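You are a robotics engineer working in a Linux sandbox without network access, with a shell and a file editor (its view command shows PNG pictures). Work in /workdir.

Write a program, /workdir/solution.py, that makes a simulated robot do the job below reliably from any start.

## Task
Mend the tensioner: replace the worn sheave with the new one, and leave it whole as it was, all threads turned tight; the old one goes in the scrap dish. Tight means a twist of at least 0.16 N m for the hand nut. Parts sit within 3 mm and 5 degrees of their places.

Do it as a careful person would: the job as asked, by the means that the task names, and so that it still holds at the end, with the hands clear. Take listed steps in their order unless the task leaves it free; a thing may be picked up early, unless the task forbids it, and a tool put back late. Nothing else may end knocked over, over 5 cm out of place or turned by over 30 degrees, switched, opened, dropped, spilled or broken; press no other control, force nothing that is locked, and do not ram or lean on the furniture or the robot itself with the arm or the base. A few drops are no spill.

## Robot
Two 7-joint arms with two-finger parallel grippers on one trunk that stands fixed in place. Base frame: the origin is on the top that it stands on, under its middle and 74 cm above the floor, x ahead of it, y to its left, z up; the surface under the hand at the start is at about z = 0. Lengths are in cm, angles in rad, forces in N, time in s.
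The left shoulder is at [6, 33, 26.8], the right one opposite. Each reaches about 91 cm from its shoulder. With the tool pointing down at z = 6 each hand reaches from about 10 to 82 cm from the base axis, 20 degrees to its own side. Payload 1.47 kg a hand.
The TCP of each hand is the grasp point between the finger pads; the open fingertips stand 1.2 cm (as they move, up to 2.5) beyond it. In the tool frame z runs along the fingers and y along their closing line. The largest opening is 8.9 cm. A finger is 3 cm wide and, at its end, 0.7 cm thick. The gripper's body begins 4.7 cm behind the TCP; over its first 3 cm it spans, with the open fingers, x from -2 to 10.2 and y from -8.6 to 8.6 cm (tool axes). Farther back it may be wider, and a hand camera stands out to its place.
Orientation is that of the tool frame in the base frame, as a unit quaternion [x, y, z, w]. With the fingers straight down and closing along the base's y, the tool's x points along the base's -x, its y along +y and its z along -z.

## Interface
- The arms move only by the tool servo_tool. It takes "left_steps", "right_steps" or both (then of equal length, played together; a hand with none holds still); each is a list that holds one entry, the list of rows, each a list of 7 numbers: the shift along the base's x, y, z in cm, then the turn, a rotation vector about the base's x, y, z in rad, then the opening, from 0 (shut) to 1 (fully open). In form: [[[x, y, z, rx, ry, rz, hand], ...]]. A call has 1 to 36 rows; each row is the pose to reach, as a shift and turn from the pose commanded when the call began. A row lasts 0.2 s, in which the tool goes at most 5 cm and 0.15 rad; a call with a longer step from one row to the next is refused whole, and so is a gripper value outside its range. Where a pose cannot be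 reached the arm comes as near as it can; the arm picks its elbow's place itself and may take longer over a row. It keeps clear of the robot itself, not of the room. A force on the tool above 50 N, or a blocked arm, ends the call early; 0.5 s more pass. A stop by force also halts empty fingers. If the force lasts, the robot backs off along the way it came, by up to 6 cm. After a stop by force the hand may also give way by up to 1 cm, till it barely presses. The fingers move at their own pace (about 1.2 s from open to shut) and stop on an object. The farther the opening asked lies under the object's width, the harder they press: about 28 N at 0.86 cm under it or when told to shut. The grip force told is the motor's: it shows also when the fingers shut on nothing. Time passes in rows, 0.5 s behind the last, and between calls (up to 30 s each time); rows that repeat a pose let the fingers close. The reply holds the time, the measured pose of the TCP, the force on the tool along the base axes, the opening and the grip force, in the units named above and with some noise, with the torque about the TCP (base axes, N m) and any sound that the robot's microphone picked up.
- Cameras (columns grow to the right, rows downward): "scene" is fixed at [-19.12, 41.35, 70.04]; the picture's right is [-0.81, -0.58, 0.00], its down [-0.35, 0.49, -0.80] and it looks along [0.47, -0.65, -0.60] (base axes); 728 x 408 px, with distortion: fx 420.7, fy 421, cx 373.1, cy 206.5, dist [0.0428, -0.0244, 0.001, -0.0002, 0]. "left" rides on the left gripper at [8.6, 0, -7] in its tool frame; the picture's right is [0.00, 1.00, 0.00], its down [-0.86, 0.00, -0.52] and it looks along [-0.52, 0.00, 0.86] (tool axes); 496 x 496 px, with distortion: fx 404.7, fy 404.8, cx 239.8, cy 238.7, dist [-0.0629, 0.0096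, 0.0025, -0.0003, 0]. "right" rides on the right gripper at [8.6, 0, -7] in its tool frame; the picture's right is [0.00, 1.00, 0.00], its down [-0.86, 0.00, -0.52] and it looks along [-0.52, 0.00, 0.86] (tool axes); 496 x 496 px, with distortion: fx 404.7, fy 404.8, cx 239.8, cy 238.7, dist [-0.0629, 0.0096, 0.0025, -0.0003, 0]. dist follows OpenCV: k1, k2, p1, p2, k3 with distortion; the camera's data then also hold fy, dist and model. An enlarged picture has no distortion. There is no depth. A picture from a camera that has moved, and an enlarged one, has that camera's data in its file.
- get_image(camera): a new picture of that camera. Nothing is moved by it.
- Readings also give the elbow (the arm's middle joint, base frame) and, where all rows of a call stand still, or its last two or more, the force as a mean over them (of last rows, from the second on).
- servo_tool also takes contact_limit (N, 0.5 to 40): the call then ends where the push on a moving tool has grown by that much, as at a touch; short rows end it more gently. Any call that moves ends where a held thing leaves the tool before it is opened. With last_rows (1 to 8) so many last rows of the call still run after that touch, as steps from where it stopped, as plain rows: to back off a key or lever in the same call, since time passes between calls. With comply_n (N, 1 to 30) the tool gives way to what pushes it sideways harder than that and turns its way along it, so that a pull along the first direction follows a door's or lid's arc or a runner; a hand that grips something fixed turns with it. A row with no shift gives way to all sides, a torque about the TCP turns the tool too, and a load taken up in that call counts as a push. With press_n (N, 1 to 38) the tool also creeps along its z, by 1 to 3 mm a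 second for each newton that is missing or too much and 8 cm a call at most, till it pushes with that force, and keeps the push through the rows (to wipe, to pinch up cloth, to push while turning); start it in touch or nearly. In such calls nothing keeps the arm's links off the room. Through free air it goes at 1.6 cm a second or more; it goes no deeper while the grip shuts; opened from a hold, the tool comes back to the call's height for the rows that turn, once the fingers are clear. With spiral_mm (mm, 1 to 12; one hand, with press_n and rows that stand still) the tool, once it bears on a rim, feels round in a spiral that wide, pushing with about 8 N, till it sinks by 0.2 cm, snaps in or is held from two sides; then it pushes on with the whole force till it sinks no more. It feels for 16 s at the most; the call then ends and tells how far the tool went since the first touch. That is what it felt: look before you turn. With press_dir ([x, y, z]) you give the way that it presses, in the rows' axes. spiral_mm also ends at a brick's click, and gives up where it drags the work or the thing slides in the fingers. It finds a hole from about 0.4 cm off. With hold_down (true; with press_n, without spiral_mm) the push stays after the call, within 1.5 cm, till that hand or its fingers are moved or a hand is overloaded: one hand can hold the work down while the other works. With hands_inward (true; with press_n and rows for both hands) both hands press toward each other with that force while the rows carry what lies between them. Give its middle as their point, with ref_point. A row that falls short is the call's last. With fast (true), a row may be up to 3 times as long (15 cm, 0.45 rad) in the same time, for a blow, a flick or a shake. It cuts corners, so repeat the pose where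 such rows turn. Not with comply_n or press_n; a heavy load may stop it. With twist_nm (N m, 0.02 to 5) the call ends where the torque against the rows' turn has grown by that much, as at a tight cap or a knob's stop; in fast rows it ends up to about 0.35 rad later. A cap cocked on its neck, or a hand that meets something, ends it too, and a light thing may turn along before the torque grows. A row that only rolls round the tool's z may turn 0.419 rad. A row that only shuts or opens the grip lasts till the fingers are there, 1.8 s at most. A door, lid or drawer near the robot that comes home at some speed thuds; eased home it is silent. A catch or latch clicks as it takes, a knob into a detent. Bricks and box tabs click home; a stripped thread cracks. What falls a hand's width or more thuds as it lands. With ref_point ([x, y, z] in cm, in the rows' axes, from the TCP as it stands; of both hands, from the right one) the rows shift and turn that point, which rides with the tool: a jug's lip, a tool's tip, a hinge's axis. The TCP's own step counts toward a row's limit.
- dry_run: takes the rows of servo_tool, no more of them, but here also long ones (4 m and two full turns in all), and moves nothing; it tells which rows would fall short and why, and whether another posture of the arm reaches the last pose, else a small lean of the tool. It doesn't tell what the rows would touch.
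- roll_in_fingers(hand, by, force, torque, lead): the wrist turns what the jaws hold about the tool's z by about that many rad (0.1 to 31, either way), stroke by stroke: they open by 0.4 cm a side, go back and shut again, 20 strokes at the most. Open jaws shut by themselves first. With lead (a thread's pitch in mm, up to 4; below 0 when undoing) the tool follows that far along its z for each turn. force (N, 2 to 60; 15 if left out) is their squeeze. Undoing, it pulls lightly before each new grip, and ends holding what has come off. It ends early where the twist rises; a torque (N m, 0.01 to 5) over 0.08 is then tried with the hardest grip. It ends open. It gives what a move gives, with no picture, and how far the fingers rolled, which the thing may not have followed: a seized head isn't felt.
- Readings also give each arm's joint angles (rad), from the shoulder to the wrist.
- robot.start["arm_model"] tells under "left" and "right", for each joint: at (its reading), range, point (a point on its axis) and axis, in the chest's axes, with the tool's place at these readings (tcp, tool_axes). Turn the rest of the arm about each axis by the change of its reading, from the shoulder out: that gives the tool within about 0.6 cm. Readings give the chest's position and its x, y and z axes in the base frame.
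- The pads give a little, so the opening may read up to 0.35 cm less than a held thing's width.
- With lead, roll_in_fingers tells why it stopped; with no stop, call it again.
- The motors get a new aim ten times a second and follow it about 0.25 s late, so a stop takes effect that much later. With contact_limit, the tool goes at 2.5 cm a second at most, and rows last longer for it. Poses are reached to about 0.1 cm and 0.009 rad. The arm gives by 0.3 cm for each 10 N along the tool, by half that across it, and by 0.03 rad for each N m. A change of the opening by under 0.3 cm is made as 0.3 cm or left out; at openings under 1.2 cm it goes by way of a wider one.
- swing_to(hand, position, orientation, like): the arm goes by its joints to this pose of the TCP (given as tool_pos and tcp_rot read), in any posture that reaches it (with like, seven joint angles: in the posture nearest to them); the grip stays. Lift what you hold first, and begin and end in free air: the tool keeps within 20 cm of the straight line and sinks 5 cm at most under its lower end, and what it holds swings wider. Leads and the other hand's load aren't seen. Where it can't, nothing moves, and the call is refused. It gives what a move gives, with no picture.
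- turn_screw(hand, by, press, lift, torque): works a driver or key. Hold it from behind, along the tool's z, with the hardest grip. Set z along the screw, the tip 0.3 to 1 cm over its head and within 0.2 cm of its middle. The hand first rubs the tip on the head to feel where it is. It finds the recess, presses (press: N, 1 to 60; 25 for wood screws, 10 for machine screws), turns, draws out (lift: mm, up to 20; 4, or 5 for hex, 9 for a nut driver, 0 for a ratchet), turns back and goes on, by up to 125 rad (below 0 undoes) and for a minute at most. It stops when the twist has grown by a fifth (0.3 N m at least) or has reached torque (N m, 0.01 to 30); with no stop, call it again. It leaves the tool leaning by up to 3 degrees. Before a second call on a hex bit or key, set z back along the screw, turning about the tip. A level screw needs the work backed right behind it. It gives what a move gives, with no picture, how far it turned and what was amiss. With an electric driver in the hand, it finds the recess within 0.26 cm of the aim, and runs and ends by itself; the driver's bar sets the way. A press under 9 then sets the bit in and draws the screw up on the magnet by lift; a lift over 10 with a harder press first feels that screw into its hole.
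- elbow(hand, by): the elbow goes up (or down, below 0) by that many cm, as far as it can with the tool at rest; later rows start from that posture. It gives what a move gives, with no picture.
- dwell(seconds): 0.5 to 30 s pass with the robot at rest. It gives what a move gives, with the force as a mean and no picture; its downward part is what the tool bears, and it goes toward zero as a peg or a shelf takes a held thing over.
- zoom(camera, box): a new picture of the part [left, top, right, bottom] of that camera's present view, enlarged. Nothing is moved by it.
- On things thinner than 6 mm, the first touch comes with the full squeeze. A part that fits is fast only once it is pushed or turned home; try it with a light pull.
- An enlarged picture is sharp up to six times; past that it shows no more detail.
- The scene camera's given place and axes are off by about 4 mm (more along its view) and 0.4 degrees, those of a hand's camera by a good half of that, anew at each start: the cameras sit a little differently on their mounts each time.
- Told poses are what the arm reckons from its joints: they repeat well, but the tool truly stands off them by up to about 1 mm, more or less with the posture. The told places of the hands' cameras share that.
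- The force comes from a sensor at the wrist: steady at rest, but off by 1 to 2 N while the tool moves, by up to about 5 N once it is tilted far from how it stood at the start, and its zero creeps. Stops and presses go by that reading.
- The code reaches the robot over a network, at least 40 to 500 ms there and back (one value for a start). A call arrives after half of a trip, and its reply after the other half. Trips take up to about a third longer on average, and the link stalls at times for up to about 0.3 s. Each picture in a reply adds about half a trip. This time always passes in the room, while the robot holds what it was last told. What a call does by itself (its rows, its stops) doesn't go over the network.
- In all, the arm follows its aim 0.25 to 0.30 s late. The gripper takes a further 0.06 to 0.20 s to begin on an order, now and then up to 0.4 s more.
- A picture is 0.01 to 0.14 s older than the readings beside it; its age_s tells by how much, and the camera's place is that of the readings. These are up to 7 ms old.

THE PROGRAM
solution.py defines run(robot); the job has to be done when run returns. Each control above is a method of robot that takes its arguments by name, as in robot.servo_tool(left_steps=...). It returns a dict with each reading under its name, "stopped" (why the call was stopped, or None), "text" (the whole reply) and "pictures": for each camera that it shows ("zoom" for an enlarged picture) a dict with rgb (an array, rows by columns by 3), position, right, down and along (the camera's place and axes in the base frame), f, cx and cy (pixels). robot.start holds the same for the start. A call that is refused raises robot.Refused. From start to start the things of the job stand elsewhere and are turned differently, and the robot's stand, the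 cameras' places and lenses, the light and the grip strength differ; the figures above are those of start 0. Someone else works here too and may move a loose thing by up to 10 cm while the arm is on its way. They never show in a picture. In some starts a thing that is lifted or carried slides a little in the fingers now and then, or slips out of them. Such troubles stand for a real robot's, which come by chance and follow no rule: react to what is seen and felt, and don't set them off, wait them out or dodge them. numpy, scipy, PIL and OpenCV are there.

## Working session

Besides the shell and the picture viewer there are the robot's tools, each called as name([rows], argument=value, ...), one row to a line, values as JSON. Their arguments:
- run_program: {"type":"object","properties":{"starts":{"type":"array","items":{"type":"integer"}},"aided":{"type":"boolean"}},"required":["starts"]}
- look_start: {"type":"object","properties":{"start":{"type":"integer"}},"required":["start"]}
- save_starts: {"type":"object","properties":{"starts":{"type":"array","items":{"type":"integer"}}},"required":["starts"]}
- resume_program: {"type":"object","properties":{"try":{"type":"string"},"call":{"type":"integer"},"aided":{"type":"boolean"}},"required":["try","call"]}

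Start 0 reads:
clock: 0.0
left_tool_pos: [31.99, -1.72, 44.45]
left_tcp_rot: [0.0, 1.0, 0.0, 0.0]
left_contact_force: [0.0, 0.0, 0.0]
left_wrist_torque: [0.0, 0.0, 0.0]
left_gripper_width: 8.88
left_grip_force: 0.0
left_joint angles: [0.757, -0.077, 0.157, 1.499, 0.012, 1.717, -2.224]
left_elbow: [7.6, 30.4, 56.41]
right_tool_pos: [37.72, -51.82, 39.14]
right_tcp_rot: [0.001, 1.0, 0.0, 0.0]
right_contact_force: [0.0, 0.1, -0.1]
right_wrist_torque: [-0.02, 0.0, 0.0]
right_gripper_width: 8.88
right_grip_force: 0.0
right_joint angles: [-1.079, -0.386, 0.415, 1.915, 0.152, 1.583, 2.456]
right_elbow: [4.72, -26.19, 55.8]
chest position: [0.0, 0.02, 26.79]
chest axes: [[1.0, -0.0004, 0.0], [0.0004, 1.0, 0.0], [0.0, 0.0, 1.0]]
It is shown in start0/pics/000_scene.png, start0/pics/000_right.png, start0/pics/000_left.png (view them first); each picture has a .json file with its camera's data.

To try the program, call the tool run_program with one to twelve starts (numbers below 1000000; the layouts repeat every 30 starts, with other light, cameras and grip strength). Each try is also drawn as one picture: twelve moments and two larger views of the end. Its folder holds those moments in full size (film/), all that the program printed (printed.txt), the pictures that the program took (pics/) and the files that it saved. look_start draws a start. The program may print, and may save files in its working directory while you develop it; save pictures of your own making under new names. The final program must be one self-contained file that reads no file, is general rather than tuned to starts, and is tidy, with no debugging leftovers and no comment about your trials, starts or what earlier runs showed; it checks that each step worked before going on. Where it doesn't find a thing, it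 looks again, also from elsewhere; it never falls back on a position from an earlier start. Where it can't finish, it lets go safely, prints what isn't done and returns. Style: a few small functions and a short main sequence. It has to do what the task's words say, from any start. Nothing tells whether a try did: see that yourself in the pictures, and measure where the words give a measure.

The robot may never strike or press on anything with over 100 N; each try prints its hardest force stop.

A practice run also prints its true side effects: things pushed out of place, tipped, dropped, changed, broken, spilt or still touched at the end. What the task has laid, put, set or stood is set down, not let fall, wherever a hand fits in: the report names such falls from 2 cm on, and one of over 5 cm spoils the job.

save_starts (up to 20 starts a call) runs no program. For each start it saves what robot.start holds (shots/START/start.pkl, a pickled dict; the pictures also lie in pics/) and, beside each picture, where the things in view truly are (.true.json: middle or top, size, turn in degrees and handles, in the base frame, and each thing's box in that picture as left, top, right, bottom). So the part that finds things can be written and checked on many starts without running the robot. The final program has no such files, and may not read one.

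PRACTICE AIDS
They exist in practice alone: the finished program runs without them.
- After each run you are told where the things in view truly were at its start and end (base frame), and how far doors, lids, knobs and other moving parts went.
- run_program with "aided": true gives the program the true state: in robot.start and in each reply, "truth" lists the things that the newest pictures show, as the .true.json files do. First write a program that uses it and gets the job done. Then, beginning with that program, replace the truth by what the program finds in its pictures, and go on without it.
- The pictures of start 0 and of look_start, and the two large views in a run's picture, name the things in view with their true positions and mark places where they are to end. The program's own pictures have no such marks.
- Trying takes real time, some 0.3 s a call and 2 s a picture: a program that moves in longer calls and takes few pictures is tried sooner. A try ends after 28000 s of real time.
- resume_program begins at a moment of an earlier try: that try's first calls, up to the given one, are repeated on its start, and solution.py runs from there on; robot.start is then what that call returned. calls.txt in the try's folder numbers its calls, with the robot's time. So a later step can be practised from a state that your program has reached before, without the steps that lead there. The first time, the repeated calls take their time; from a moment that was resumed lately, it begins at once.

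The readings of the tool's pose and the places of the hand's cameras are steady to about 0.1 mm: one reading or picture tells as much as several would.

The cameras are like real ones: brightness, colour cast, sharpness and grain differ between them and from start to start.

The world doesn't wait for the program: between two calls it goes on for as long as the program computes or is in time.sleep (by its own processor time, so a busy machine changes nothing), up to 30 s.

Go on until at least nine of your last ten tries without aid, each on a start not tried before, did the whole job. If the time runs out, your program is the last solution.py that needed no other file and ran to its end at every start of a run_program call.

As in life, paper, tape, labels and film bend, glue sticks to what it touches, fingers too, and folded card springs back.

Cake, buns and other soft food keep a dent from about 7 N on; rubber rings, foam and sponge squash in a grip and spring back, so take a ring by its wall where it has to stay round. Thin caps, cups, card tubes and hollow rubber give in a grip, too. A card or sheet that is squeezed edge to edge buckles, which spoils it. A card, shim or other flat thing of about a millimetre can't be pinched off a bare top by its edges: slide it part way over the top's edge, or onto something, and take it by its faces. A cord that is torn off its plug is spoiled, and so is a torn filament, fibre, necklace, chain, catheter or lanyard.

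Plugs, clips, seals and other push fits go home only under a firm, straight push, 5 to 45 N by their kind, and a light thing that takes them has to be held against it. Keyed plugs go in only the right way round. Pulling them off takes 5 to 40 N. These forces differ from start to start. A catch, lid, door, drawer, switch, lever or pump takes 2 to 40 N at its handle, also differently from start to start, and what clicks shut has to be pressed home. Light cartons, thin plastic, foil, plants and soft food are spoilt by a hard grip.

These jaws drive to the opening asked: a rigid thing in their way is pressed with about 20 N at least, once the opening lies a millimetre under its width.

```bash
cd /workdir; ls -laR . | head -50; cat start0/pics/*.json
```

```text
.:
total 16
drwxr-xr-x  4 agent agent 4096 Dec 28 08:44 .
drwxr-xr-x 22 root  root  4096 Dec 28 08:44 ..
drwxr-xr-x  2 agent agent 4096 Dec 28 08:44 pics
drwxr-xr-x  3 agent agent 4096 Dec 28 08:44 start0

./pics:
total 8
drwxr-xr-x 2 agent agent 4096 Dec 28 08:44 .
drwxr-xr-x 4 agent agent 4096 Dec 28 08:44 ..

./start0:
total 12
drwxr-xr-x 3 agent agent 4096 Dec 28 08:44 .
drwxr-xr-x 4 agent agent 4096 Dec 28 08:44 ..
drwxr-xr-x 2 agent agent 4096 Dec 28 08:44 pics

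./start0/pics:
total 1024
drwxr-xr-x 2 agent agent   4096 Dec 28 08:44 .
drwxr-xr-x 3 agent agent   4096 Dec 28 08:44 ..
-rw-r--r-- 1 agent agent    271 Jan  1  1970 000_left.json
-rw-r--r-- 1 agent agent 299308 Jan  1  1970 000_left.png
-rw-r--r-- 1 agent agent    270 Jan  1  1970 000_right.json
-rw-r--r-- 1 agent agent 303499 Jan  1  1970 000_right.png
-rw-r--r-- 1 agent agent    272 Jan  1  1970 000_scene.json
-rw-r--r-- 1 agent agent 416515 Jan  1  1970 000_scene.png
{"position": [23.5, -1.77, 51.39], "right": [-0.0008, 1.0, -0.0008], "down": [0.8555, 0.001, 0.5177], "along": [0.5177, -0.0003, -0.8555], "f": 404.7, "cx": 239.8, "cy": 238.7, "fy": 404.8, "dist": [-0.0629, 0.0096, 0.0025, -0.0003, 0], "model": "radial", "age_s": 0.031}{"position": [29.14, -51.87, 46.19], "right": [0.0009, 1.0, -0.0003], "down": [0.856, -0.0006, 0.517], "along": [0.517, -0.0007, -0.856], "f": 404.7, "cx": 239.8, "cy": 238.7, "fy": 404.8, "dist": [-0.0629, 0.0096, 0.0025, -0.0003, 0], "model": "radial", "age_s": 0.029}{"position": [-19.12, 41.35, 70.04], "right": [-0.8142, -0.5806, 0.0], "down": [-0.346, 0.4853, -0.803], "along": [0.4662, -0.6538, -0.596], "f": 420.7, "cx": 373.1, "cy": 206.5, "fy": 421.0, "dist": [0.0428, -0.0244, 0.001, -0.0002, 0], "model": "radial", "age_s": 0.022}
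```

View /workdir/start0/pics/000_scene.png

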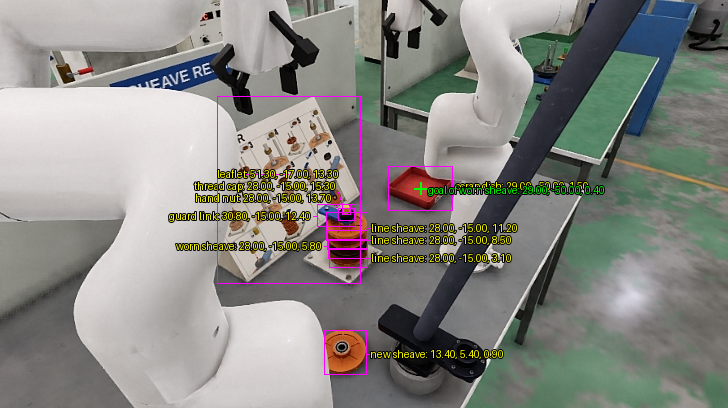

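View /workdir/start0/pics/000_right.png

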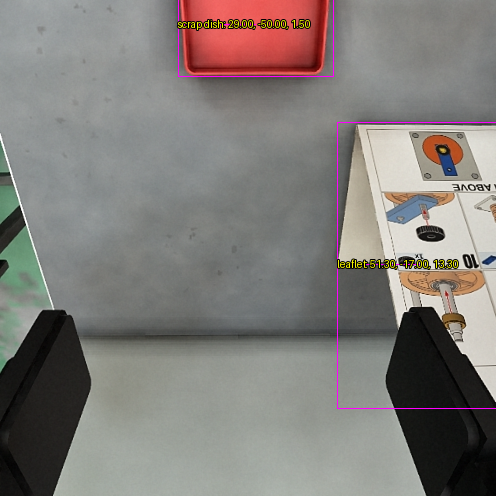

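View /workdir/start0/pics/000_left.png

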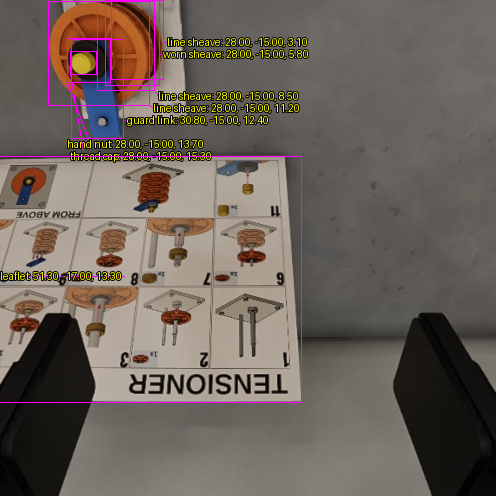

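save_starts(starts=[0,1,2,3,4,5,6,7,8,9,10,11,12,13,14,15,16,17,18,19])

```text
shots/0: start.pkl, pics/000_scene.true.json, pics/000_right.true.json, pics/000_left.true.json
shots/1: start.pkl, pics/000_scene.true.json, pics/000_right.true.json, pics/000_left.true.json
shots/2: start.pkl, pics/000_scene.true.json, pics/000_right.true.json, pics/000_left.true.json
shots/3: start.pkl, pics/000_scene.true.json, pics/000_right.true.json, pics/000_left.true.json
shots/4: start.pkl, pics/000_scene.true.json, pics/000_right.true.json, pics/000_left.true.json
shots/5: start.pkl, pics/000_scene.true.json, pics/000_right.true.json, pics/000_left.true.json
shots/6: start.pkl, pics/000_scene.true.json, pics/000_right.true.json, pics/000_left.true.json
shots/7: start.pkl, pics/000_scene.true.json, pics/000_right.true.json, pics/000_left.true.json
shots/8: start.pkl, pics/000_scene.true.json, pics/000_right.true.json, pics/000_left.true.json
shots/9: start.pkl, pics/000_scene.true.json, pics/000_right.true.json, pics/000_left.true.json
shots/10: start.pkl, pics/000_scene.true.json, pics/000_right.true.json, pics/000_left.true.json
shots/11: start.pkl, pics/000_scene.true.json, pics/000_right.true.json, pics/000_left.true.json
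shots/12: start.pkl, pics/000_scene.true.json, pics/000_right.true.json, pics/000_left.true.json
shots/13: start.pkl, pics/000_scene.true.json, pics/000_right.true.json, pics/000_left.true.json
shots/14: start.pkl, pics/000_scene.true.json, pics/000_right.true.json, pics/000_left.true.json
shots/15: start.pkl, pics/000_scene.true.json, pics/000_right.true.json, pics/000_left.true.json
shots/16: start.pkl, pics/000_scene.true.json, pics/000_right.true.json, pics/000_left.true.json
shots/17: start.pkl, pics/000_scene.true.json, pics/000_right.true.json, pics/000_left.true.json
shots/18: start.pkl, pics/000_scene.true.json, pics/000_right.true.json, pics/000_left.true.json
shots/19: start.pkl, pics/000_scene.true.json, pics/000_right.true.json, pics/000_left.true.json
```

```bash
cd /workdir; ls -R | head -60; nproc; free -g; python3 -V; python3 -c "import cv2, scipy, numpy; print(cv2.__version__, scipy.__version__, numpy.__version__)"; pip list 2>/dev/null
```

```text
.:
pics
shots
start0

./pics:

./shots:
0
1
10
11
12
13
14
15
16
17
18
19
2
3
4
5
6
7
8
9

./shots/0:
pics
start.pkl

./shots/0/pics:
000_left.json
000_left.png
000_left.true.json
000_right.json
000_right.png
000_right.true.json
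000_scene.json
000_scene.png
000_scene.true.json

./shots/1:
pics
start.pkl

./shots/1/pics:
000_left.json
000_left.png
000_left.true.json
000_right.json
000_right.png
000_right.true.json
000_scene.json
000_scene.png
000_scene.true.json

./shots/10:
2
               total        used        free      shared  buff/cache   available
Mem:               3           0           3           0           0           3
Swap:              0           0           0
Python 3.13.15
4.12.0 1.16.1 2.3.5
```

```bash
cd /workdir; cat shots/0/pics/000_scene.true.json; echo; python3 -c "
import pickle
d=pickle.load(open('shots/0/start.pkl','rb'))
for k,v in d.items():
    if k=='pictures':
        for c,p in v.items(): print(c,{a:(b if a!='rgb' else b.shape) for a,b in p.items()})
    else: print(k,':',v)
"
```

```text
{"time_s": 0.0, "things": [{"name": "line sheave", "centre": [28.0, -15.0, 3.1], "size": [9.0, 9.0, 1.8], "yaw": -90.0, "tilt": 0, "foot_top_z": [2.2, 4.0], "box": [329, 248, 367, 267]}, {"name": "new sheave", "centre": [13.4, 5.4, 0.9], "size": [9.0, 9.0, 1.8], "yaw": 66.0, "tilt": 0, "foot_top_z": [0.0, 1.8], "box": [324, 330, 366, 374]}, {"name": "line sheave", "centre": [28.0, -15.0, 8.5], "size": [9.0, 9.0, 1.8], "yaw": -90.0, "tilt": 0, "foot_top_z": [7.6, 9.4], "box": [327, 230, 367, 249]}, {"name": "line sheave", "centre": [28.0, -15.0, 11.2], "size": [9.0, 9.0, 1.8], "yaw": -90.0, "tilt": 1, "foot_top_z": [10.3, 12.1], "box": [326, 212, 367, 240]}, {"name": "guard link", "centre": [30.8, -15.0, 12.4], "size": [2.8, 8.8, 0.8], "yaw": -90.0, "tilt": 3, "foot_top_z": [11.8, 13.0], "box": [317, 204, 355, 226]}, {"name": "hand nut", "centre": [28.0, -15.0, 13.7], "size": [3.4, 3.4, 1.4], "yaw": -90.0, "tilt": 0, "foot_top_z": [13.0, 14.4], "box": [338, 208, 354, 220]},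 {"name": "thread cap", "centre": [28.0, -15.0, 15.3], "size": [1.6, 1.6, 1.6], "yaw": -90.0, "tilt": 0, "foot_top_z": [14.5, 16.1], "box": [342, 204, 350, 214]}, {"name": "worn sheave", "centre": [28.0, -15.0, 5.8], "size": [9.0, 9.0, 1.8], "yaw": -90.0, "tilt": 0, "foot_top_z": [4.9, 6.7], "box": [328, 239, 367, 258]}, {"name": "scrap dish inside", "top": [29.0, -50.0, 0.4], "size": [13.4, 13.4], "yaw": -90.0}, {"name": "scrap dish", "centre": [29.0, -50.0, 1.5], "size": [14.0, 14.0, 3.0], "yaw": -90.0, "tilt": 0, "foot_top_z": [0.0, 3.0], "box": [388, 166, 452, 210]}, {"name": "leaflet", "centre": [51.3, -17.0, 13.3], "size": [42.0, 19.3, 26.5], "yaw": -90.0, "tilt": 0, "foot_top_z": [0.0, 26.5], "box": [217, 96, 360, 283]}]}
stopped : None
text : clock: 0.0
left_tool_pos: [31.99, -1.72, 44.45]
left_tcp_rot: [0.0, 1.0, 0.0, 0.0]
left_contact_force: [0.0, 0.0, 0.0]
left_wrist_torque: [0.0, 0.0, 0.0]
left_gripper_width: 8.88
left_grip_force: 0.0
left_joint angles: [0.757, -0.077, 0.157, 1.499, 0.012, 1.717, -2.224]
left_elbow: [7.6, 30.4, 56.41]
right_tool_pos: [37.72, -51.82, 39.14]
right_tcp_rot: [0.001, 1.0, 0.0, 0.0]
right_contact_force: [0.0, 0.1, -0.1]
right_wrist_torque: [-0.02, 0.0, 0.0]
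right_gripper_width: 8.88
right_grip_force: 0.0
right_joint angles: [-1.079, -0.386, 0.415, 1.915, 0.152, 1.583, 2.456]
right_elbow: [4.72, -26.19, 55.8]
chest position: [0.0, 0.02, 26.79]
chest axes: [[1.0, -0.0004, 0.0], [0.0004, 1.0, 0.0], [0.0, 0.0, 1.0]]
clock : 0.0
left_tool_pos : [31.99, -1.72, 44.45]
left_tcp_rot : [0.0, 1.0, 0.0, 0.0]
left_contact_force : [0.0, 0.0, 0.0]
left_wrist_torque : [0.0, 0.0, 0.0]
left_gripper_width : 8.88
left_grip_force : 0.0
left_joint angles : [0.757, -0.077, 0.157, 1.499, 0.012, 1.717, -2.224]
left_elbow : [7.6, 30.4, 56.41]
right_tool_pos : [37.72, -51.82, 39.14]
right_tcp_rot : [0.001, 1.0, 0.0, 0.0]
right_contact_force : [0.0, 0.1, -0.1]
right_wrist_torque : [-0.02, 0.0, 0.0]
right_gripper_width : 8.88
right_grip_force : 0.0
right_joint angles : [-1.079, -0.386, 0.415, 1.915, 0.152, 1.583, 2.456]
right_elbow : [4.72, -26.19, 55.8]
chest position : [0.0, 0.02, 26.79]
chest axes : [[1.0, -0.0004, 0.0], [0.0004, 1.0, 0.0], [0.0, 0.0, 1.0]]
scene {'position': array([-19.12,  41.35,  70.04]), 'right': array([-0.8142, -0.5806,  0.    ]), 'down': array([-0.346 ,  0.4853, -0.803 ]), 'along': array([ 0.4662, -0.6538, -0.596 ]), 'f': 420.7, 'cx': 373.1, 'cy': 206.5, 'fy': 421.0, 'dist': array([ 0.0428, -0.0244,  0.001 , -0.0002,  0.    ]), 'model': 'radial', 'age_s': 0.022, 'rgb': (408, 728, 3)}
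right {'position': array([ 29.14, -51.87,  46.19]), 'right': array([ 9.e-04,  1.e+00, -3.e-04]), 'down': array([ 8.56e-01, -6.00e-04,  5.17e-01]), 'along': array([ 5.17e-01, -7.00e-04, -8.56e-01]), 'f': 404.7, 'cx': 239.8, 'cy': 238.7, 'fy': 404.8, 'dist': array([-0.0629,  0.0096,  0.0025, -0.0003,  0.    ]), 'model': 'radial', 'age_s': 0.029, 'rgb': (496, 496, 3)}
left {'position': array([23.5 , -1.77, 51.39]), 'right': array([-8.e-04,  1.e+00, -8.e-04]), 'down': array([0.8555, 0.001 , 0.5177]), 'along': array([ 5.177e-01, -3.000e-04, -8.555e-01]), 'f': 404.7, 'cx': 239.8, 'cy': 238.7, 'fy': 404.8, 'dist': array([-0.0629,  0.0096,  0.0025, -0.0003,  0.    ]), 'model': 'radial', 'age_s': 0.031, 'rgb': (496, 496, 3)}
arm_model : {'left': {'at': [0.75817, -0.07714, 0.15795, 1.49941, 0.01222, 1.7174, -2.2239], 'range': [[-3.05433, 3.05433], [-2.02458, 2.05949], [-3.05433, 3.05433], [-0.05236, 3.15905], [-3.05433, 3.05433], [-1.65806, 3.10669], [-3.05433, 3.05433]], 'point': [[6.0, 33.0, 0.0], [6.0, 33.0, 0.0], [4.36, 34.55, 29.22], [7.55, 30.4, 29.62], [27.37, 4.34, 42.32], [27.37, 4.34, 42.32], [31.99, -1.7, 32.63]], 'axis': [[0.0, 0.0, -1.0], [0.6876, 0.7261, 0.0], [0.056, -0.053, -0.997], [0.7929, 0.6092, 0.0121], [-0.6012, 0.7855, -0.1471], [0.7941, 0.6078, 0.0], [-0.0006, 0.0008, 1.0]], 'slides': [False, False, False, False, False, False, False], 'tcp': [32.0, -1.71, 17.65], 'tool_axes': [[-1.0, -0.0002, -0.0006], [-0.0002, 1.0, -0.0008], [0.0006, -0.0008, -1.0]]}, 'right': {'at': [-1.07844, -0.38624, 0.41626, 1.91498, 0.15272, 1.58232, 2.45481], 'range': [[-3.05433, 3.05433], [-2.02458, 2.05949], [-3.05433, 3.05433], [-0.05236, 3.15905], [-3.05433, 3.05433], [-1.65806, 3.10669], [-3.05433, 3.05433]], 'point': [[6.0, -33.0, 0.0], [6.0, -33.0, 0.0], [0.78, -23.27, 27.14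], [4.76, -26.19, 28.95], [31.89, -46.97, 37.01], [31.89, -46.97, 37.01], [37.76, -51.8, 27.32]], 'axis': [[0.0, 0.0, 1.0], [0.8813, 0.4726, 0.0], [-0.1781, 0.332, 0.9263], [0.629, 0.7623, -0.1523], [0.7724, -0.635, 0.0117], [0.6351, 0.7725, -0.0002], [0.0, -0.0003, -1.0]], 'slides': [False, False, False, False, False, False, False], 'tcp': [37.76, -51.8, 12.34], 'tool_axes': [[-1.0, 0.0013, 0.0], [0.0013, 1.0, -0.0003], [0.0, -0.0003, -1.0]]}}
```

```bash
cd /workdir; python3 -c "
from PIL import Image
for k in range(2):
    ims=[Image.open(f'shots/{i}/pics/000_scene.png') for i in range(k*10,k*10+10)]
    W,H=ims[0].size
    for j in range(1):
        m=Image.new('RGB',(W*2,H*5))
        for i,im in enumerate(ims): m.paste(im,((i%2)*W,(i//2)*H))
        m.save(f'/tmp/m{k}.png')
"
```

```text
(no output)
```

View /tmp/m0.png

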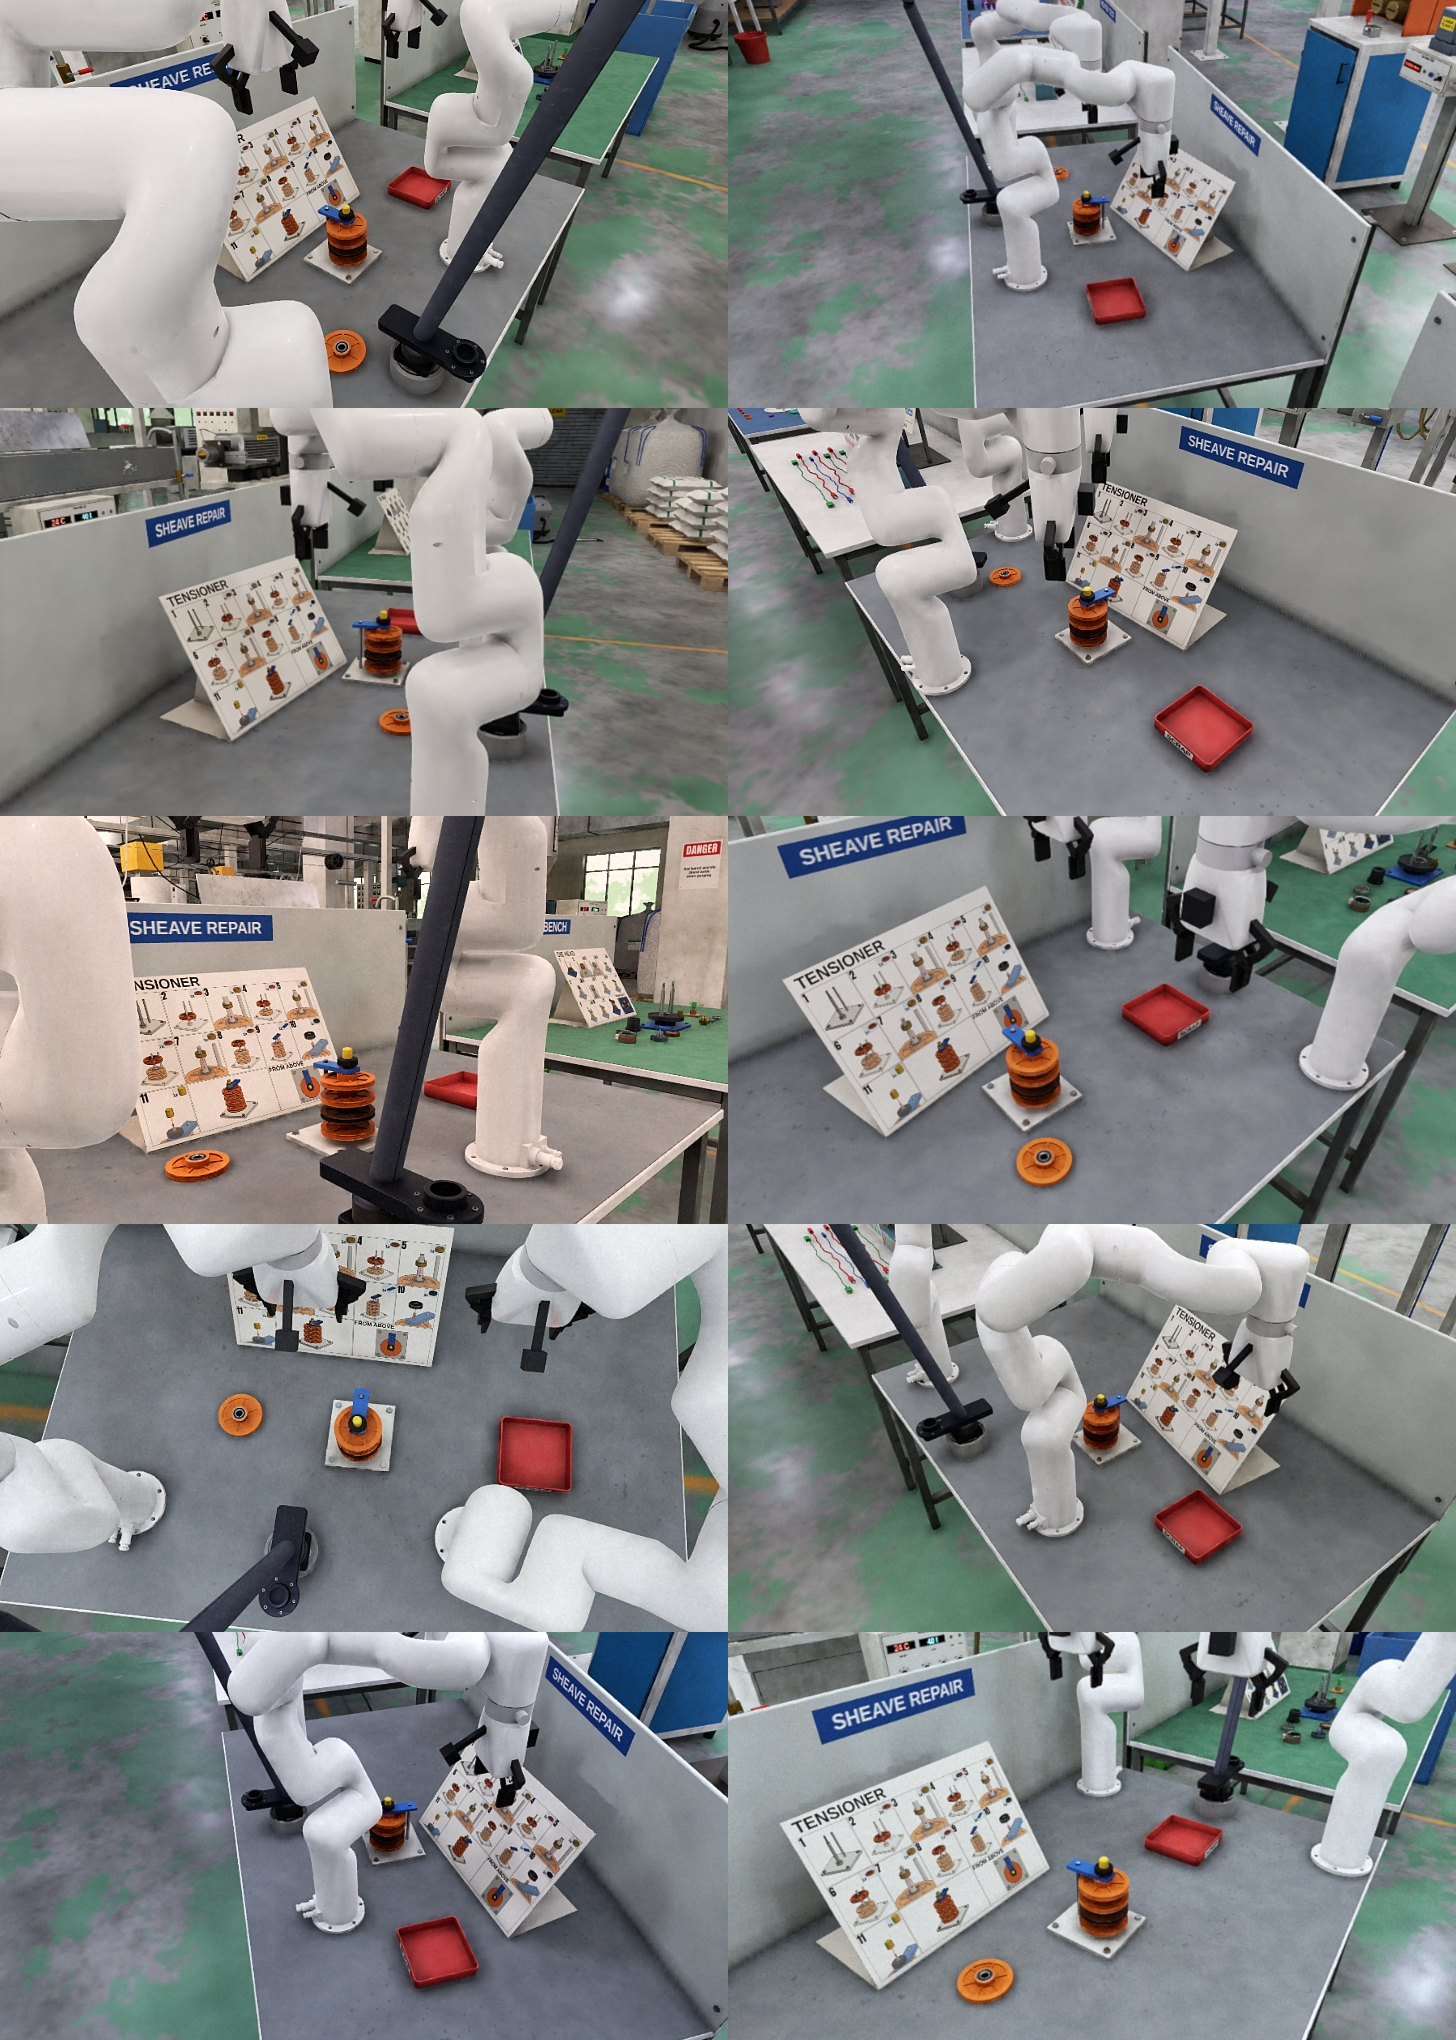

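```bash
cd /workdir; python3 -c "
import json,pickle
for i in range(20):
    d=pickle.load(open(f'shots/{i}/start.pkl','rb'))
    th={}
    for c in ['scene','left','right']:
        t=json.load(open(f'shots/{i}/pics/000_{c}.true.json'))['things']
        for x in t:
            p=x.get('centre',x.get('top'))
            th[(x['name'],p[2])]=(p,x['yaw'],x['size'])
    print('---',i,d['left_tool_pos'],d['right_tool_pos'],d['pictures']['scene']['position'],d['chest position'])
    print('   ', '; '.join(f'{k[0]} {v[0]} {v[1]:.0f}' for k,v in sorted(th.items()) if 'inside' not in k[0]))
"
```

```text
--- 0 [31.99, -1.72, 44.45] [37.72, -51.82, 39.14] [-19.12  41.35  70.04] [0.0, 0.02, 26.79]
    guard link [30.8, -15.0, 12.4] -90; hand nut [28.0, -15.0, 13.7] -90; leaflet [51.3, -17.0, 13.3] -90; line sheave [28.0, -15.0, 3.1] -90; line sheave [28.0, -15.0, 8.5] -90; line sheave [28.0, -15.0, 11.2] -90; new sheave [13.4, 5.4, 0.9] 66; scrap dish [29.0, -50.0, 1.5] -90; thread cap [28.0, -15.0, 15.3] -90; worn sheave [28.0, -15.0, 5.8] -90
--- 1 [31.92, -2.84, 37.02] [37.72, -49.9, 38.04] [   0.66 -159.47  106.09] [0.02, 0.01, 26.82]
    guard link [30.8, -15.0, 12.4] -90; hand nut [28.0, -15.0, 13.7] -90; leaflet [55.2, -18.4, 13.3] -70; line sheave [28.0, -15.0, 3.1] -90; line sheave [28.0, -15.0, 8.5] -90; line sheave [28.0, -15.0, 11.2] -90; new sheave [24.3, 25.9, 0.9] 75; scrap dish [29.0, -50.0, 1.5] -90; thread cap [28.0, -15.0, 15.3] -90; worn sheave [28.0, -15.0, 5.8] -90
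--- 2 [38.46, -7.33, 34.16] [34.78, -53.42, 41.92] [ 0.89 91.76 56.45] [-0.01, -0.0, 26.81]
    guard link [30.8, -25.0, 12.4] -90; hand nut [28.0, -25.0, 13.7] -90; leaflet [52.7, -11.1, 13.3] -105; line sheave [28.0, -25.0, 3.1] -90; line sheave [28.0, -25.0, 8.5] -90; line sheave [28.0, -25.0, 11.2] -90; new sheave [19.0, -3.0, 0.9] 35; scrap dish [29.0, -60.0, 1.5] -90; thread cap [28.0, -25.0, 15.3] -90; worn sheave [28.0, -25.0, 5.8] -90
--- 3 [39.08, -2.46, 36.84] [35.92, -38.77, 36.25] [ 47.9  -99.66  73.77] [-0.01, -0.0, 26.81]
    guard link [39.5, -17.1, 12.4] -45; hand nut [37.5, -19.1, 13.7] -45; leaflet [50.2, 0.0, 13.3] -39; line sheave [37.5, -19.1, 3.1] -45; line sheave [37.5, -19.1, 8.5] -45; line sheave [37.5, -19.1, 11.2] -45; new sheave [10.1, 6.2, 0.9] 148; scrap dish [62.9, -43.1, 1.5] -45; thread cap [37.5, -19.1, 15.3] -45; worn sheave [37.5, -19.1, 5.8] -45
--- 4 [32.03, -2.1, 44.53] [37.48, -51.11, 41.81] [-36.37  36.29  35.5 ] [-0.01, -0.01, 26.81]
    guard link [30.8, -20.0, 12.4] -90; hand nut [28.0, -20.0, 13.7] -90; leaflet [55.6, -15.5, 13.3] -91; line sheave [28.0, -20.0, 3.1] -90; line sheave [28.0, -20.0, 8.5] -90; line sheave [28.0, -20.0, 11.2] -90; new sheave [36.4, 2.2, 0.9] 7; scrap dish [29.0, -55.0, 1.5] -90; thread cap [28.0, -20.0, 15.3] -90; worn sheave [28.0, -20.0, 5.8] -90
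--- 5 [39.23, 24.65, 33.87] [37.5, -11.31, 36.64] [91.18 61.7  74.5 ] [0.0, -0.0, 26.8]
    guard link [55.0, -0.8, 12.4] -180; hand nut [55.0, 2.0, 13.7] -180; leaflet [61.2, -21.1, 13.3] -168; line sheave [55.0, 2.0, 3.1] -180; line sheave [55.0, 2.0, 8.5] -180; line sheave [55.0, 2.0, 11.2] -180; new sheave [62.3, 14.5, 0.9] -16; scrap dish [20.0, 1.0, 1.5] -180; thread cap [55.0, 2.0, 15.3] -180; worn sheave [55.0, 2.0, 5.8] -180
--- 6 [31.9, -2.64, 39.19] [32.74, -32.69, 38.55] [ -4.41 -16.84 108.7 ] [-0.0, 0.0, 26.8]
    guard link [25.8, -10.0, 12.4] -90; hand nut [23.0, -10.0, 13.7] -90; leaflet [51.1, -2.4, 13.3] -91; line sheave [23.0, -10.0, 3.1] -90; line sheave [23.0, -10.0, 8.5] -90; line sheave [23.0, -10.0, 11.2] -90; new sheave [26.2, 15.3, 0.9] -123; scrap dish [24.0, -45.0, 1.5] -90; thread cap [23.0, -10.0, 15.3] -90; worn sheave [23.0, -10.0, 5.8] -90
--- 7 [46.28, -0.36, 36.82] [37.38, -55.19, 34.72] [ -31.94 -102.87   99.13] [0.01, -0.0, 26.82]
    guard link [30.8, -20.0, 12.4] -90; hand nut [28.0, -20.0, 13.7] -90; leaflet [51.9, -31.2, 13.3] -96; line sheave [28.0, -20.0, 3.1] -90; line sheave [28.0, -20.0, 8.5] -90; line sheave [28.0, -20.0, 11.2] -90; scrap dish [29.0, -55.0, 1.5] -90; thread cap [28.0, -20.0, 15.3] -90; worn sheave [28.0, -20.0, 5.8] -90
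--- 8 [39.14, -0.85, 39.82] [34.57, -42.02, 39.15] [  -6.69 -111.45  101.37] [-0.01, 0.01, 26.79]
    guard link [25.8, -15.0, 12.4] -90; hand nut [23.0, -15.0, 13.7] -90; leaflet [46.9, -27.9, 13.3] -80; line sheave [23.0, -15.0, 3.1] -90; line sheave [23.0, -15.0, 8.5] -90; line sheave [23.0, -15.0, 11.2] -90; scrap dish [24.0, -50.0, 1.5] -90; thread cap [23.0, -15.0, 15.3] -90; worn sheave [23.0, -15.0, 5.8] -90
--- 9 [36.84, 13.27, 40.6] [34.44, -18.56, 39.52] [116.18  43.28  66.23] [0.0, -0.01, 26.8]
    guard link [55.0, -0.8, 12.4] -180; hand nut [55.0, 2.0, 13.7] -180; line sheave [55.0, 2.0, 3.1] -180; line sheave [55.0, 2.0, 8.5] -180; line sheave [55.0, 2.0, 11.2] -180; new sheave [76.8, -6.9, 0.9] 23; scrap dish [20.0, 1.0, 1.5] -180; thread cap [55.0, 2.0, 15.3] -180; worn sheave [55.0, 2.0, 5.8] -180
--- 10 [38.68, -6.24, 33.75] [37.55, -46.97, 35.35] [-10.36 -94.3   69.21] [0.02, 0.0, 26.79]
    guard link [30.8, -20.0, 12.4] -90; hand nut [28.0, -20.0, 13.7] -90; leaflet [53.8, -15.6, 13.3] -96; line sheave [28.0, -20.0, 3.1] -90; line sheave [28.0, -20.0, 8.5] -90; line sheave [28.0, -20.0, 11.2] -90; scrap dish [29.0, -55.0, 1.5] -90; thread cap [28.0, -20.0, 15.3] -90; worn sheave [28.0, -20.0, 5.8] -90
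--- 11 [39.04, -2.2, 40.33] [37.27, -42.44, 39.4] [10.2  61.81 57.53] [0.0, -0.0, 26.82]
    guard link [25.8, -5.0, 12.4] -90; hand nut [23.0, -5.0, 13.7] -90; leaflet [47.8, -6.8, 13.3] -104; line sheave [23.0, -5.0, 3.1] -90; line sheave [23.0, -5.0, 8.5] -90; line sheave [23.0, -5.0, 11.2] -90; new sheave [16.3, 7.3, 0.9] -64; scrap dish [24.0, -40.0, 1.5] -90; thread cap [23.0, -5.0, 15.3] -90; worn sheave [23.0, -5.0, 5.8] -90
--- 12 [38.59, -6.51, 33.74] [37.44, -52.12, 34.0] [ -5.68 -97.91  78.24] [-0.0, 0.0, 26.8]
    guard link [25.8, -25.0, 12.4] -90; hand nut [23.0, -25.0, 13.7] -90; leaflet [54.9, -34.5, 13.3] -87; line sheave [23.0, -25.0, 3.1] -90; line sheave [23.0, -25.0, 8.5] -90; line sheave [23.0, -25.0, 11.2] -90; new sheave [37.0, -12.4, 0.9] 107; scrap dish [24.0, -60.0, 1.5] -90; thread cap [23.0, -25.0, 15.3] -90; worn sheave [23.0, -25.0, 5.8] -90
--- 13 [31.93, 2.89, 40.86] [30.0, -25.18, 41.49] [-80.37 -66.63 136.29] [0.01, -0.01, 26.8]
    guard link [30.8, -10.0, 12.4] -90; hand nut [28.0, -10.0, 13.7] -90; leaflet [56.1, -13.4, 13.3] -109; line sheave [28.0, -10.0, 3.1] -90; line sheave [28.0, -10.0, 8.5] -90; line sheave [28.0, -10.0, 11.2] -90; new sheave [36.0, 19.6, 0.9] 6; thread cap [28.0, -10.0, 15.3] -90; worn sheave [28.0, -10.0, 5.8] -90
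--- 14 [37.36, 11.97, 40.45] [34.61, -18.46, 38.97] [-61.31  69.65  87.2 ] [0.0, -0.0, 26.81]
    guard link [25.8, -5.0, 12.4] -90; hand nut [23.0, -5.0, 13.7] -90; leaflet [54.6, -15.7, 13.3] -83; line sheave [23.0, -5.0, 3.1] -90; line sheave [23.0, -5.0, 8.5] -90; line sheave [23.0, -5.0, 11.2] -90; new sheave [31.7, 32.2, 0.9] -7; thread cap [23.0, -5.0, 15.3] -90; worn sheave [23.0, -5.0, 5.8] -90
--- 15 [39.54, 24.07, 34.38] [38.01, -9.38, 41.72] [131.91  64.38  87.56] [0.01, -0.01, 26.8]
    guard link [55.0, -0.8, 12.4] -180; hand nut [55.0, 2.0, 13.7] -180; leaflet [58.2, -27.2, 13.3] -166; line sheave [55.0, 2.0, 3.1] 180; line sheave [55.0, 2.0, 8.5] -180; line sheave [55.0, 2.0, 11.2] -180; new sheave [74.9, 14.9, 0.9] -102; thread cap [55.0, 2.0, 15.3] -180; worn sheave [55.0, 2.0, 5.8] -180
--- 16 [31.66, 4.53, 38.92] [31.38, -23.45, 37.7] [  3.67 -95.07  57.55] [-0.01, 0.01, 26.8]
    guard link [30.8, -10.0, 12.4] -90; hand nut [28.0, -10.0, 13.7] -90; leaflet [52.5, -22.4, 13.3] -85; line sheave [28.0, -10.0, 3.1] -90; line sheave [28.0, -10.0, 8.5] -90; line sheave [28.0, -10.0, 11.2] -90; new sheave [32.0, 26.7, 0.9] -153; scrap dish [29.0, -45.0, 1.5] -90; thread cap [28.0, -10.0, 15.3] -90; worn sheave [28.0, -10.0, 5.8] -90
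--- 17 [38.77, -5.37, 31.59] [33.23, -32.16, 37.27] [  -8.54 -102.43   42.78] [0.02, 0.01, 26.81]
    guard link [30.8, -15.0, 12.4] -90; hand nut [28.0, -15.0, 13.7] -90; leaflet [52.4, -10.9, 13.3] -94; line sheave [28.0, -15.0, 3.1] -90; line sheave [28.0, -15.0, 8.5] -90; line sheave [28.0, -15.0, 11.2] -90; new sheave [35.3, 22.3, 0.9] -141; scrap dish [29.0, -50.0, 1.5] -90; thread cap [28.0, -15.0, 15.3] -90; worn sheave [28.0, -15.0, 5.8] -90
--- 18 [39.14, -1.57, 39.75] [34.56, -40.91, 42.21] [-33.01  57.07  93.89] [0.0, -0.0, 26.8]
    guard link [25.8, -20.0, 12.4] -90; hand nut [23.0, -20.0, 13.7] -90; leaflet [49.8, -28.0, 13.3] -90; line sheave [23.0, -20.0, 3.1] -90; line sheave [23.0, -20.0, 8.5] -90; line sheave [23.0, -20.0, 11.2] -90; new sheave [24.7, 1.8, 0.9] 168; thread cap [23.0, -20.0, 15.3] -90; worn sheave [23.0, -20.0, 5.8] -90
--- 19 [36.1, 15.24, 40.08] [36.73, -13.68, 42.72] [115.92  65.66  39.37] [0.0, -0.01, 26.82]
    guard link [55.0, -0.8, 12.4] -180; hand nut [55.0, 2.0, 13.7] -180; line sheave [55.0, 2.0, 3.1] -180; line sheave [55.0, 2.0, 8.5] -180; line sheave [55.0, 2.0, 11.2] -180; new sheave [70.6, 12.7, 0.9] -60; scrap dish [20.0, 1.0, 1.5] -180; thread cap [55.0, 2.0, 15.3] -180; worn sheave [55.0, 2.0, 5.8] -180
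```

save_starts(starts=[20,21,22,23,24,25,26,27,28,29])

```text
shots/20: start.pkl, pics/000_scene.true.json, pics/000_right.true.json, pics/000_left.true.json
shots/21: start.pkl, pics/000_scene.true.json, pics/000_right.true.json, pics/000_left.true.json
shots/22: start.pkl, pics/000_scene.true.json, pics/000_right.true.json, pics/000_left.true.json
shots/23: start.pkl, pics/000_scene.true.json, pics/000_right.true.json, pics/000_left.true.json
shots/24: start.pkl, pics/000_scene.true.json, pics/000_right.true.json, pics/000_left.true.json
shots/25: start.pkl, pics/000_scene.true.json, pics/000_right.true.json, pics/000_left.true.json
shots/26: start.pkl, pics/000_scene.true.json, pics/000_right.true.json, pics/000_left.true.json
shots/27: start.pkl, pics/000_scene.true.json, pics/000_right.true.json, pics/000_left.true.json
shots/28: start.pkl, pics/000_scene.true.json, pics/000_right.true.json, pics/000_left.true.json
shots/29: start.pkl, pics/000_scene.true.json, pics/000_right.true.json, pics/000_left.true.json
```

```bash
cd /workdir; python3 -c "
import json,pickle
for i in range(20,30):
    d=pickle.load(open(f'shots/{i}/start.pkl','rb'))
    th={}
    for c in ['scene','left','right']:
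        t=json.load(open(f'shots/{i}/pics/000_{c}.true.json'))['things']
        for x in t:
            p=x.get('centre',x.get('top'))
            th[(x['name'],p[2])]=(p,x['yaw'],x['size'])
    print('---',i,d['left_tool_pos'],d['right_tool_pos'],d['pictures']['scene']['position'],d['chest position'])
    print('   ', '; '.join(f'{k[0]} {v[0]} {v[1]:.0f}' for k,v in sorted(th.items()) if 'inside' not in k[0] and 'line' not in k[0]))
"
cat > solution.py <<'EOF'
import numpy as np
def run(robot):
    p = robot.start['pictures']['scene']
    # leaflet cells in start 4 (scene camera faces it)
    for box in ([120,140,350,340],[130,165,240,250],[230,150,345,240],[130,225,245,335],[235,205,350,315],[280,220,400,340],[150,320,245,380]):
        robot.zoom(camera='scene', box=box)
EOF
```

```text
--- 20 [31.92, 3.45, 40.65] [34.99, -39.78, 44.25] [-37.62  37.04  43.45] [-0.02, -0.01, 26.81]
    guard link [25.8, -5.0, 12.4] -90; hand nut [23.0, -5.0, 13.7] -90; leaflet [52.7, -17.7, 13.3] -86; new sheave [25.5, 7.6, 0.9] 92; scrap dish [24.0, -40.0, 1.5] -90; thread cap [23.0, -5.0, 15.3] -90; worn sheave [23.0, -5.0, 5.8] -90
--- 21 [38.79, 5.13, 31.6] [42.38, -42.24, 37.62] [-26.22  37.43  70.18] [0.01, 0.0, 26.81]
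    guard link [25.8, -5.0, 12.4] -90; hand nut [23.0, -5.0, 13.7] -90; leaflet [52.8, -13.0, 13.3] -94; new sheave [24.7, 11.6, 0.9] 114; scrap dish [24.0, -40.0, 1.5] -90; thread cap [23.0, -5.0, 15.3] -90; worn sheave [23.0, -5.0, 5.8] -90
--- 22 [35.92, 15.62, 40.16] [37.84, -10.01, 44.03] [129.51  40.42  44.16] [-0.01, 0.02, 26.79]
    guard link [55.0, -0.8, 12.4] -180; hand nut [55.0, 2.0, 13.7] -180; leaflet [59.6, -23.2, 13.3] 164; new sheave [72.0, 16.0, 0.9] 0; scrap dish [20.0, 1.0, 1.5] -180; thread cap [55.0, 2.0, 15.3] -180; worn sheave [55.0, 2.0, 5.8] -180
--- 23 [39.09, -1.68, 42.5] [40.92, -46.53, 39.92] [-28.85  34.51  68.54] [-0.02, -0.0, 26.79]
    guard link [25.8, -10.0, 12.4] -90; hand nut [23.0, -10.0, 13.7] -90; leaflet [52.9, -10.9, 13.3] -89; new sheave [28.7, 7.9, 0.9] 13; scrap dish [24.0, -45.0, 1.5] -90; thread cap [23.0, -10.0, 15.3] -90; worn sheave [23.0, -10.0, 5.8] -90
--- 24 [39.15, -0.23, 42.21] [35.91, -40.92, 38.92] [-10.89  29.13  86.92] [0.03, 0.0, 26.81]
    guard link [25.8, -10.0, 12.4] -90; hand nut [23.0, -10.0, 13.7] -90; leaflet [52.8, -13.7, 13.3] -90; new sheave [33.8, 3.5, 0.9] -35; scrap dish [24.0, -45.0, 1.5] -90; thread cap [23.0, -10.0, 15.3] -90; worn sheave [23.0, -10.0, 5.8] -90
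--- 25 [38.78, 25.3, 34.84] [37.14, -12.27, 34.51] [-19.98  32.26  74.8 ] [0.0, 0.01, 26.8]
    guard link [55.0, -0.8, 12.4] -180; hand nut [55.0, 2.0, 13.7] -180; leaflet [52.3, -26.1, 13.3] -163; new sheave [62.3, 16.6, 0.9] -85; scrap dish [20.0, 1.0, 1.5] -180; thread cap [55.0, 2.0, 15.3] -180; worn sheave [55.0, 2.0, 5.8] -180
--- 26 [39.12, -1.63, 38.03] [35.73, -42.68, 43.07] [ 25.22 -94.92  69.05] [-0.02, 0.0, 26.81]
    guard link [30.8, -15.0, 12.4] -90; hand nut [28.0, -15.0, 13.7] -90; leaflet [54.8, -25.6, 13.3] -73; new sheave [18.1, 18.4, 0.9] 129; scrap dish [29.0, -50.0, 1.5] -90; thread cap [28.0, -15.0, 15.3] -90; worn sheave [28.0, -15.0, 5.8] -90
--- 27 [31.87, -2.81, 36.75] [42.19, -51.68, 43.5] [ -12.57 -108.98  101.2 ] [0.02, -0.0, 26.8]
    guard link [30.8, -15.0, 12.4] -90; hand nut [28.0, -15.0, 13.7] -90; leaflet [52.9, -12.8, 13.3] -80; new sheave [21.3, 9.9, 0.9] 89; scrap dish [29.0, -50.0, 1.5] -90; thread cap [28.0, -15.0, 15.3] -90; worn sheave [28.0, -15.0, 5.8] -90
--- 28 [39.15, -1.05, 40.24] [29.24, -43.56, 41.91] [ 19.61 -92.63  64.91] [-0.01, 0.01, 26.8]
    guard link [25.8, -10.0, 12.4] -90; hand nut [23.0, -10.0, 13.7] -90; leaflet [52.1, -0.9, 13.3] -73; new sheave [17.9, 9.3, 0.9] 112; scrap dish [24.0, -45.0, 1.5] -90; thread cap [23.0, -10.0, 15.3] -90; worn sheave [23.0, -10.0, 5.8] -90
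--- 29 [31.51, -5.81, 39.02] [40.42, -49.2, 40.09] [-29.71 -83.81  69.3 ] [-0.01, 0.01, 26.8]
    guard link [25.8, -25.0, 12.4] -90; hand nut [23.0, -25.0, 13.7] -90; leaflet [54.6, -27.4, 13.3] -101; new sheave [23.6, 0.6, 0.9] -36; scrap dish [24.0, -60.0, 1.5] -90; thread cap [23.0, -25.0, 15.3] -90; worn sheave [23.0, -25.0, 5.8] -90
```

run_program(starts=[4])

```text
start 4: the program ran to its end; ended at 1 s after 7 calls; force stops 0; side effects: none; picture: runs/003_start4/film.png
truly, at the start (base frame, cm): line sheave middle [28.0, -20.0, 3.1], turned -90.0 degrees; new sheave middle [36.4, 2.2, 0.9], turned 7.0 degrees; line sheave middle [28.0, -20.0, 8.5], turned -90.0 degrees; line sheave middle [28.0, -20.0, 11.2], turned -90.0 degrees; guard link middle [30.8, -20.0, 12.4], turned -90.0 degrees; hand nut middle [28.0, -20.0, 13.7], turned -90.0 degrees; thread cap middle [28.0, -20.0, 15.3], turned -90.0 degrees; worn sheave middle [28.0, -20.0, 5.8], turned -90.0 degrees; scrap dish inside top [29.0, -55.0, 0.4], turned -90.0 degrees; scrap dish middle [29.0, -55.0, 1.5], turned -90.0 degrees; leaflet middle [55.6, -15.5, 13.3], turned -91.0 degrees
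truly, at the end (base frame, cm): line sheave middle [28.0, -20.0, 3.1], turned -90.0 degrees; new sheave middle [36.4, 2.2, 0.9], turned 7.0 degrees; line sheave middle [28.0, -20.0, 8.5], turned -90.0 degrees; line sheave middle [28.0, -20.0, 11.2], turned -90.0 degrees; guard link middle [30.8, -20.0, 12.4], turned -90.0 degrees; hand nut middle [28.0, -20.0, 13.7], turned -90.0 degrees; thread cap middle [28.0, -20.0, 15.3], turned -90.0 degrees; worn sheave middle [28.0, -20.0, 5.8], turned -90.0 degrees; scrap dish inside top [29.0, -55.0, 0.4], turned -90.0 degrees; scrap dish middle [29.0, -55.0, 1.5], turned -90.0 degrees; leaflet middle [55.6, -15.5, 13.3], turned -91.0 degrees
```

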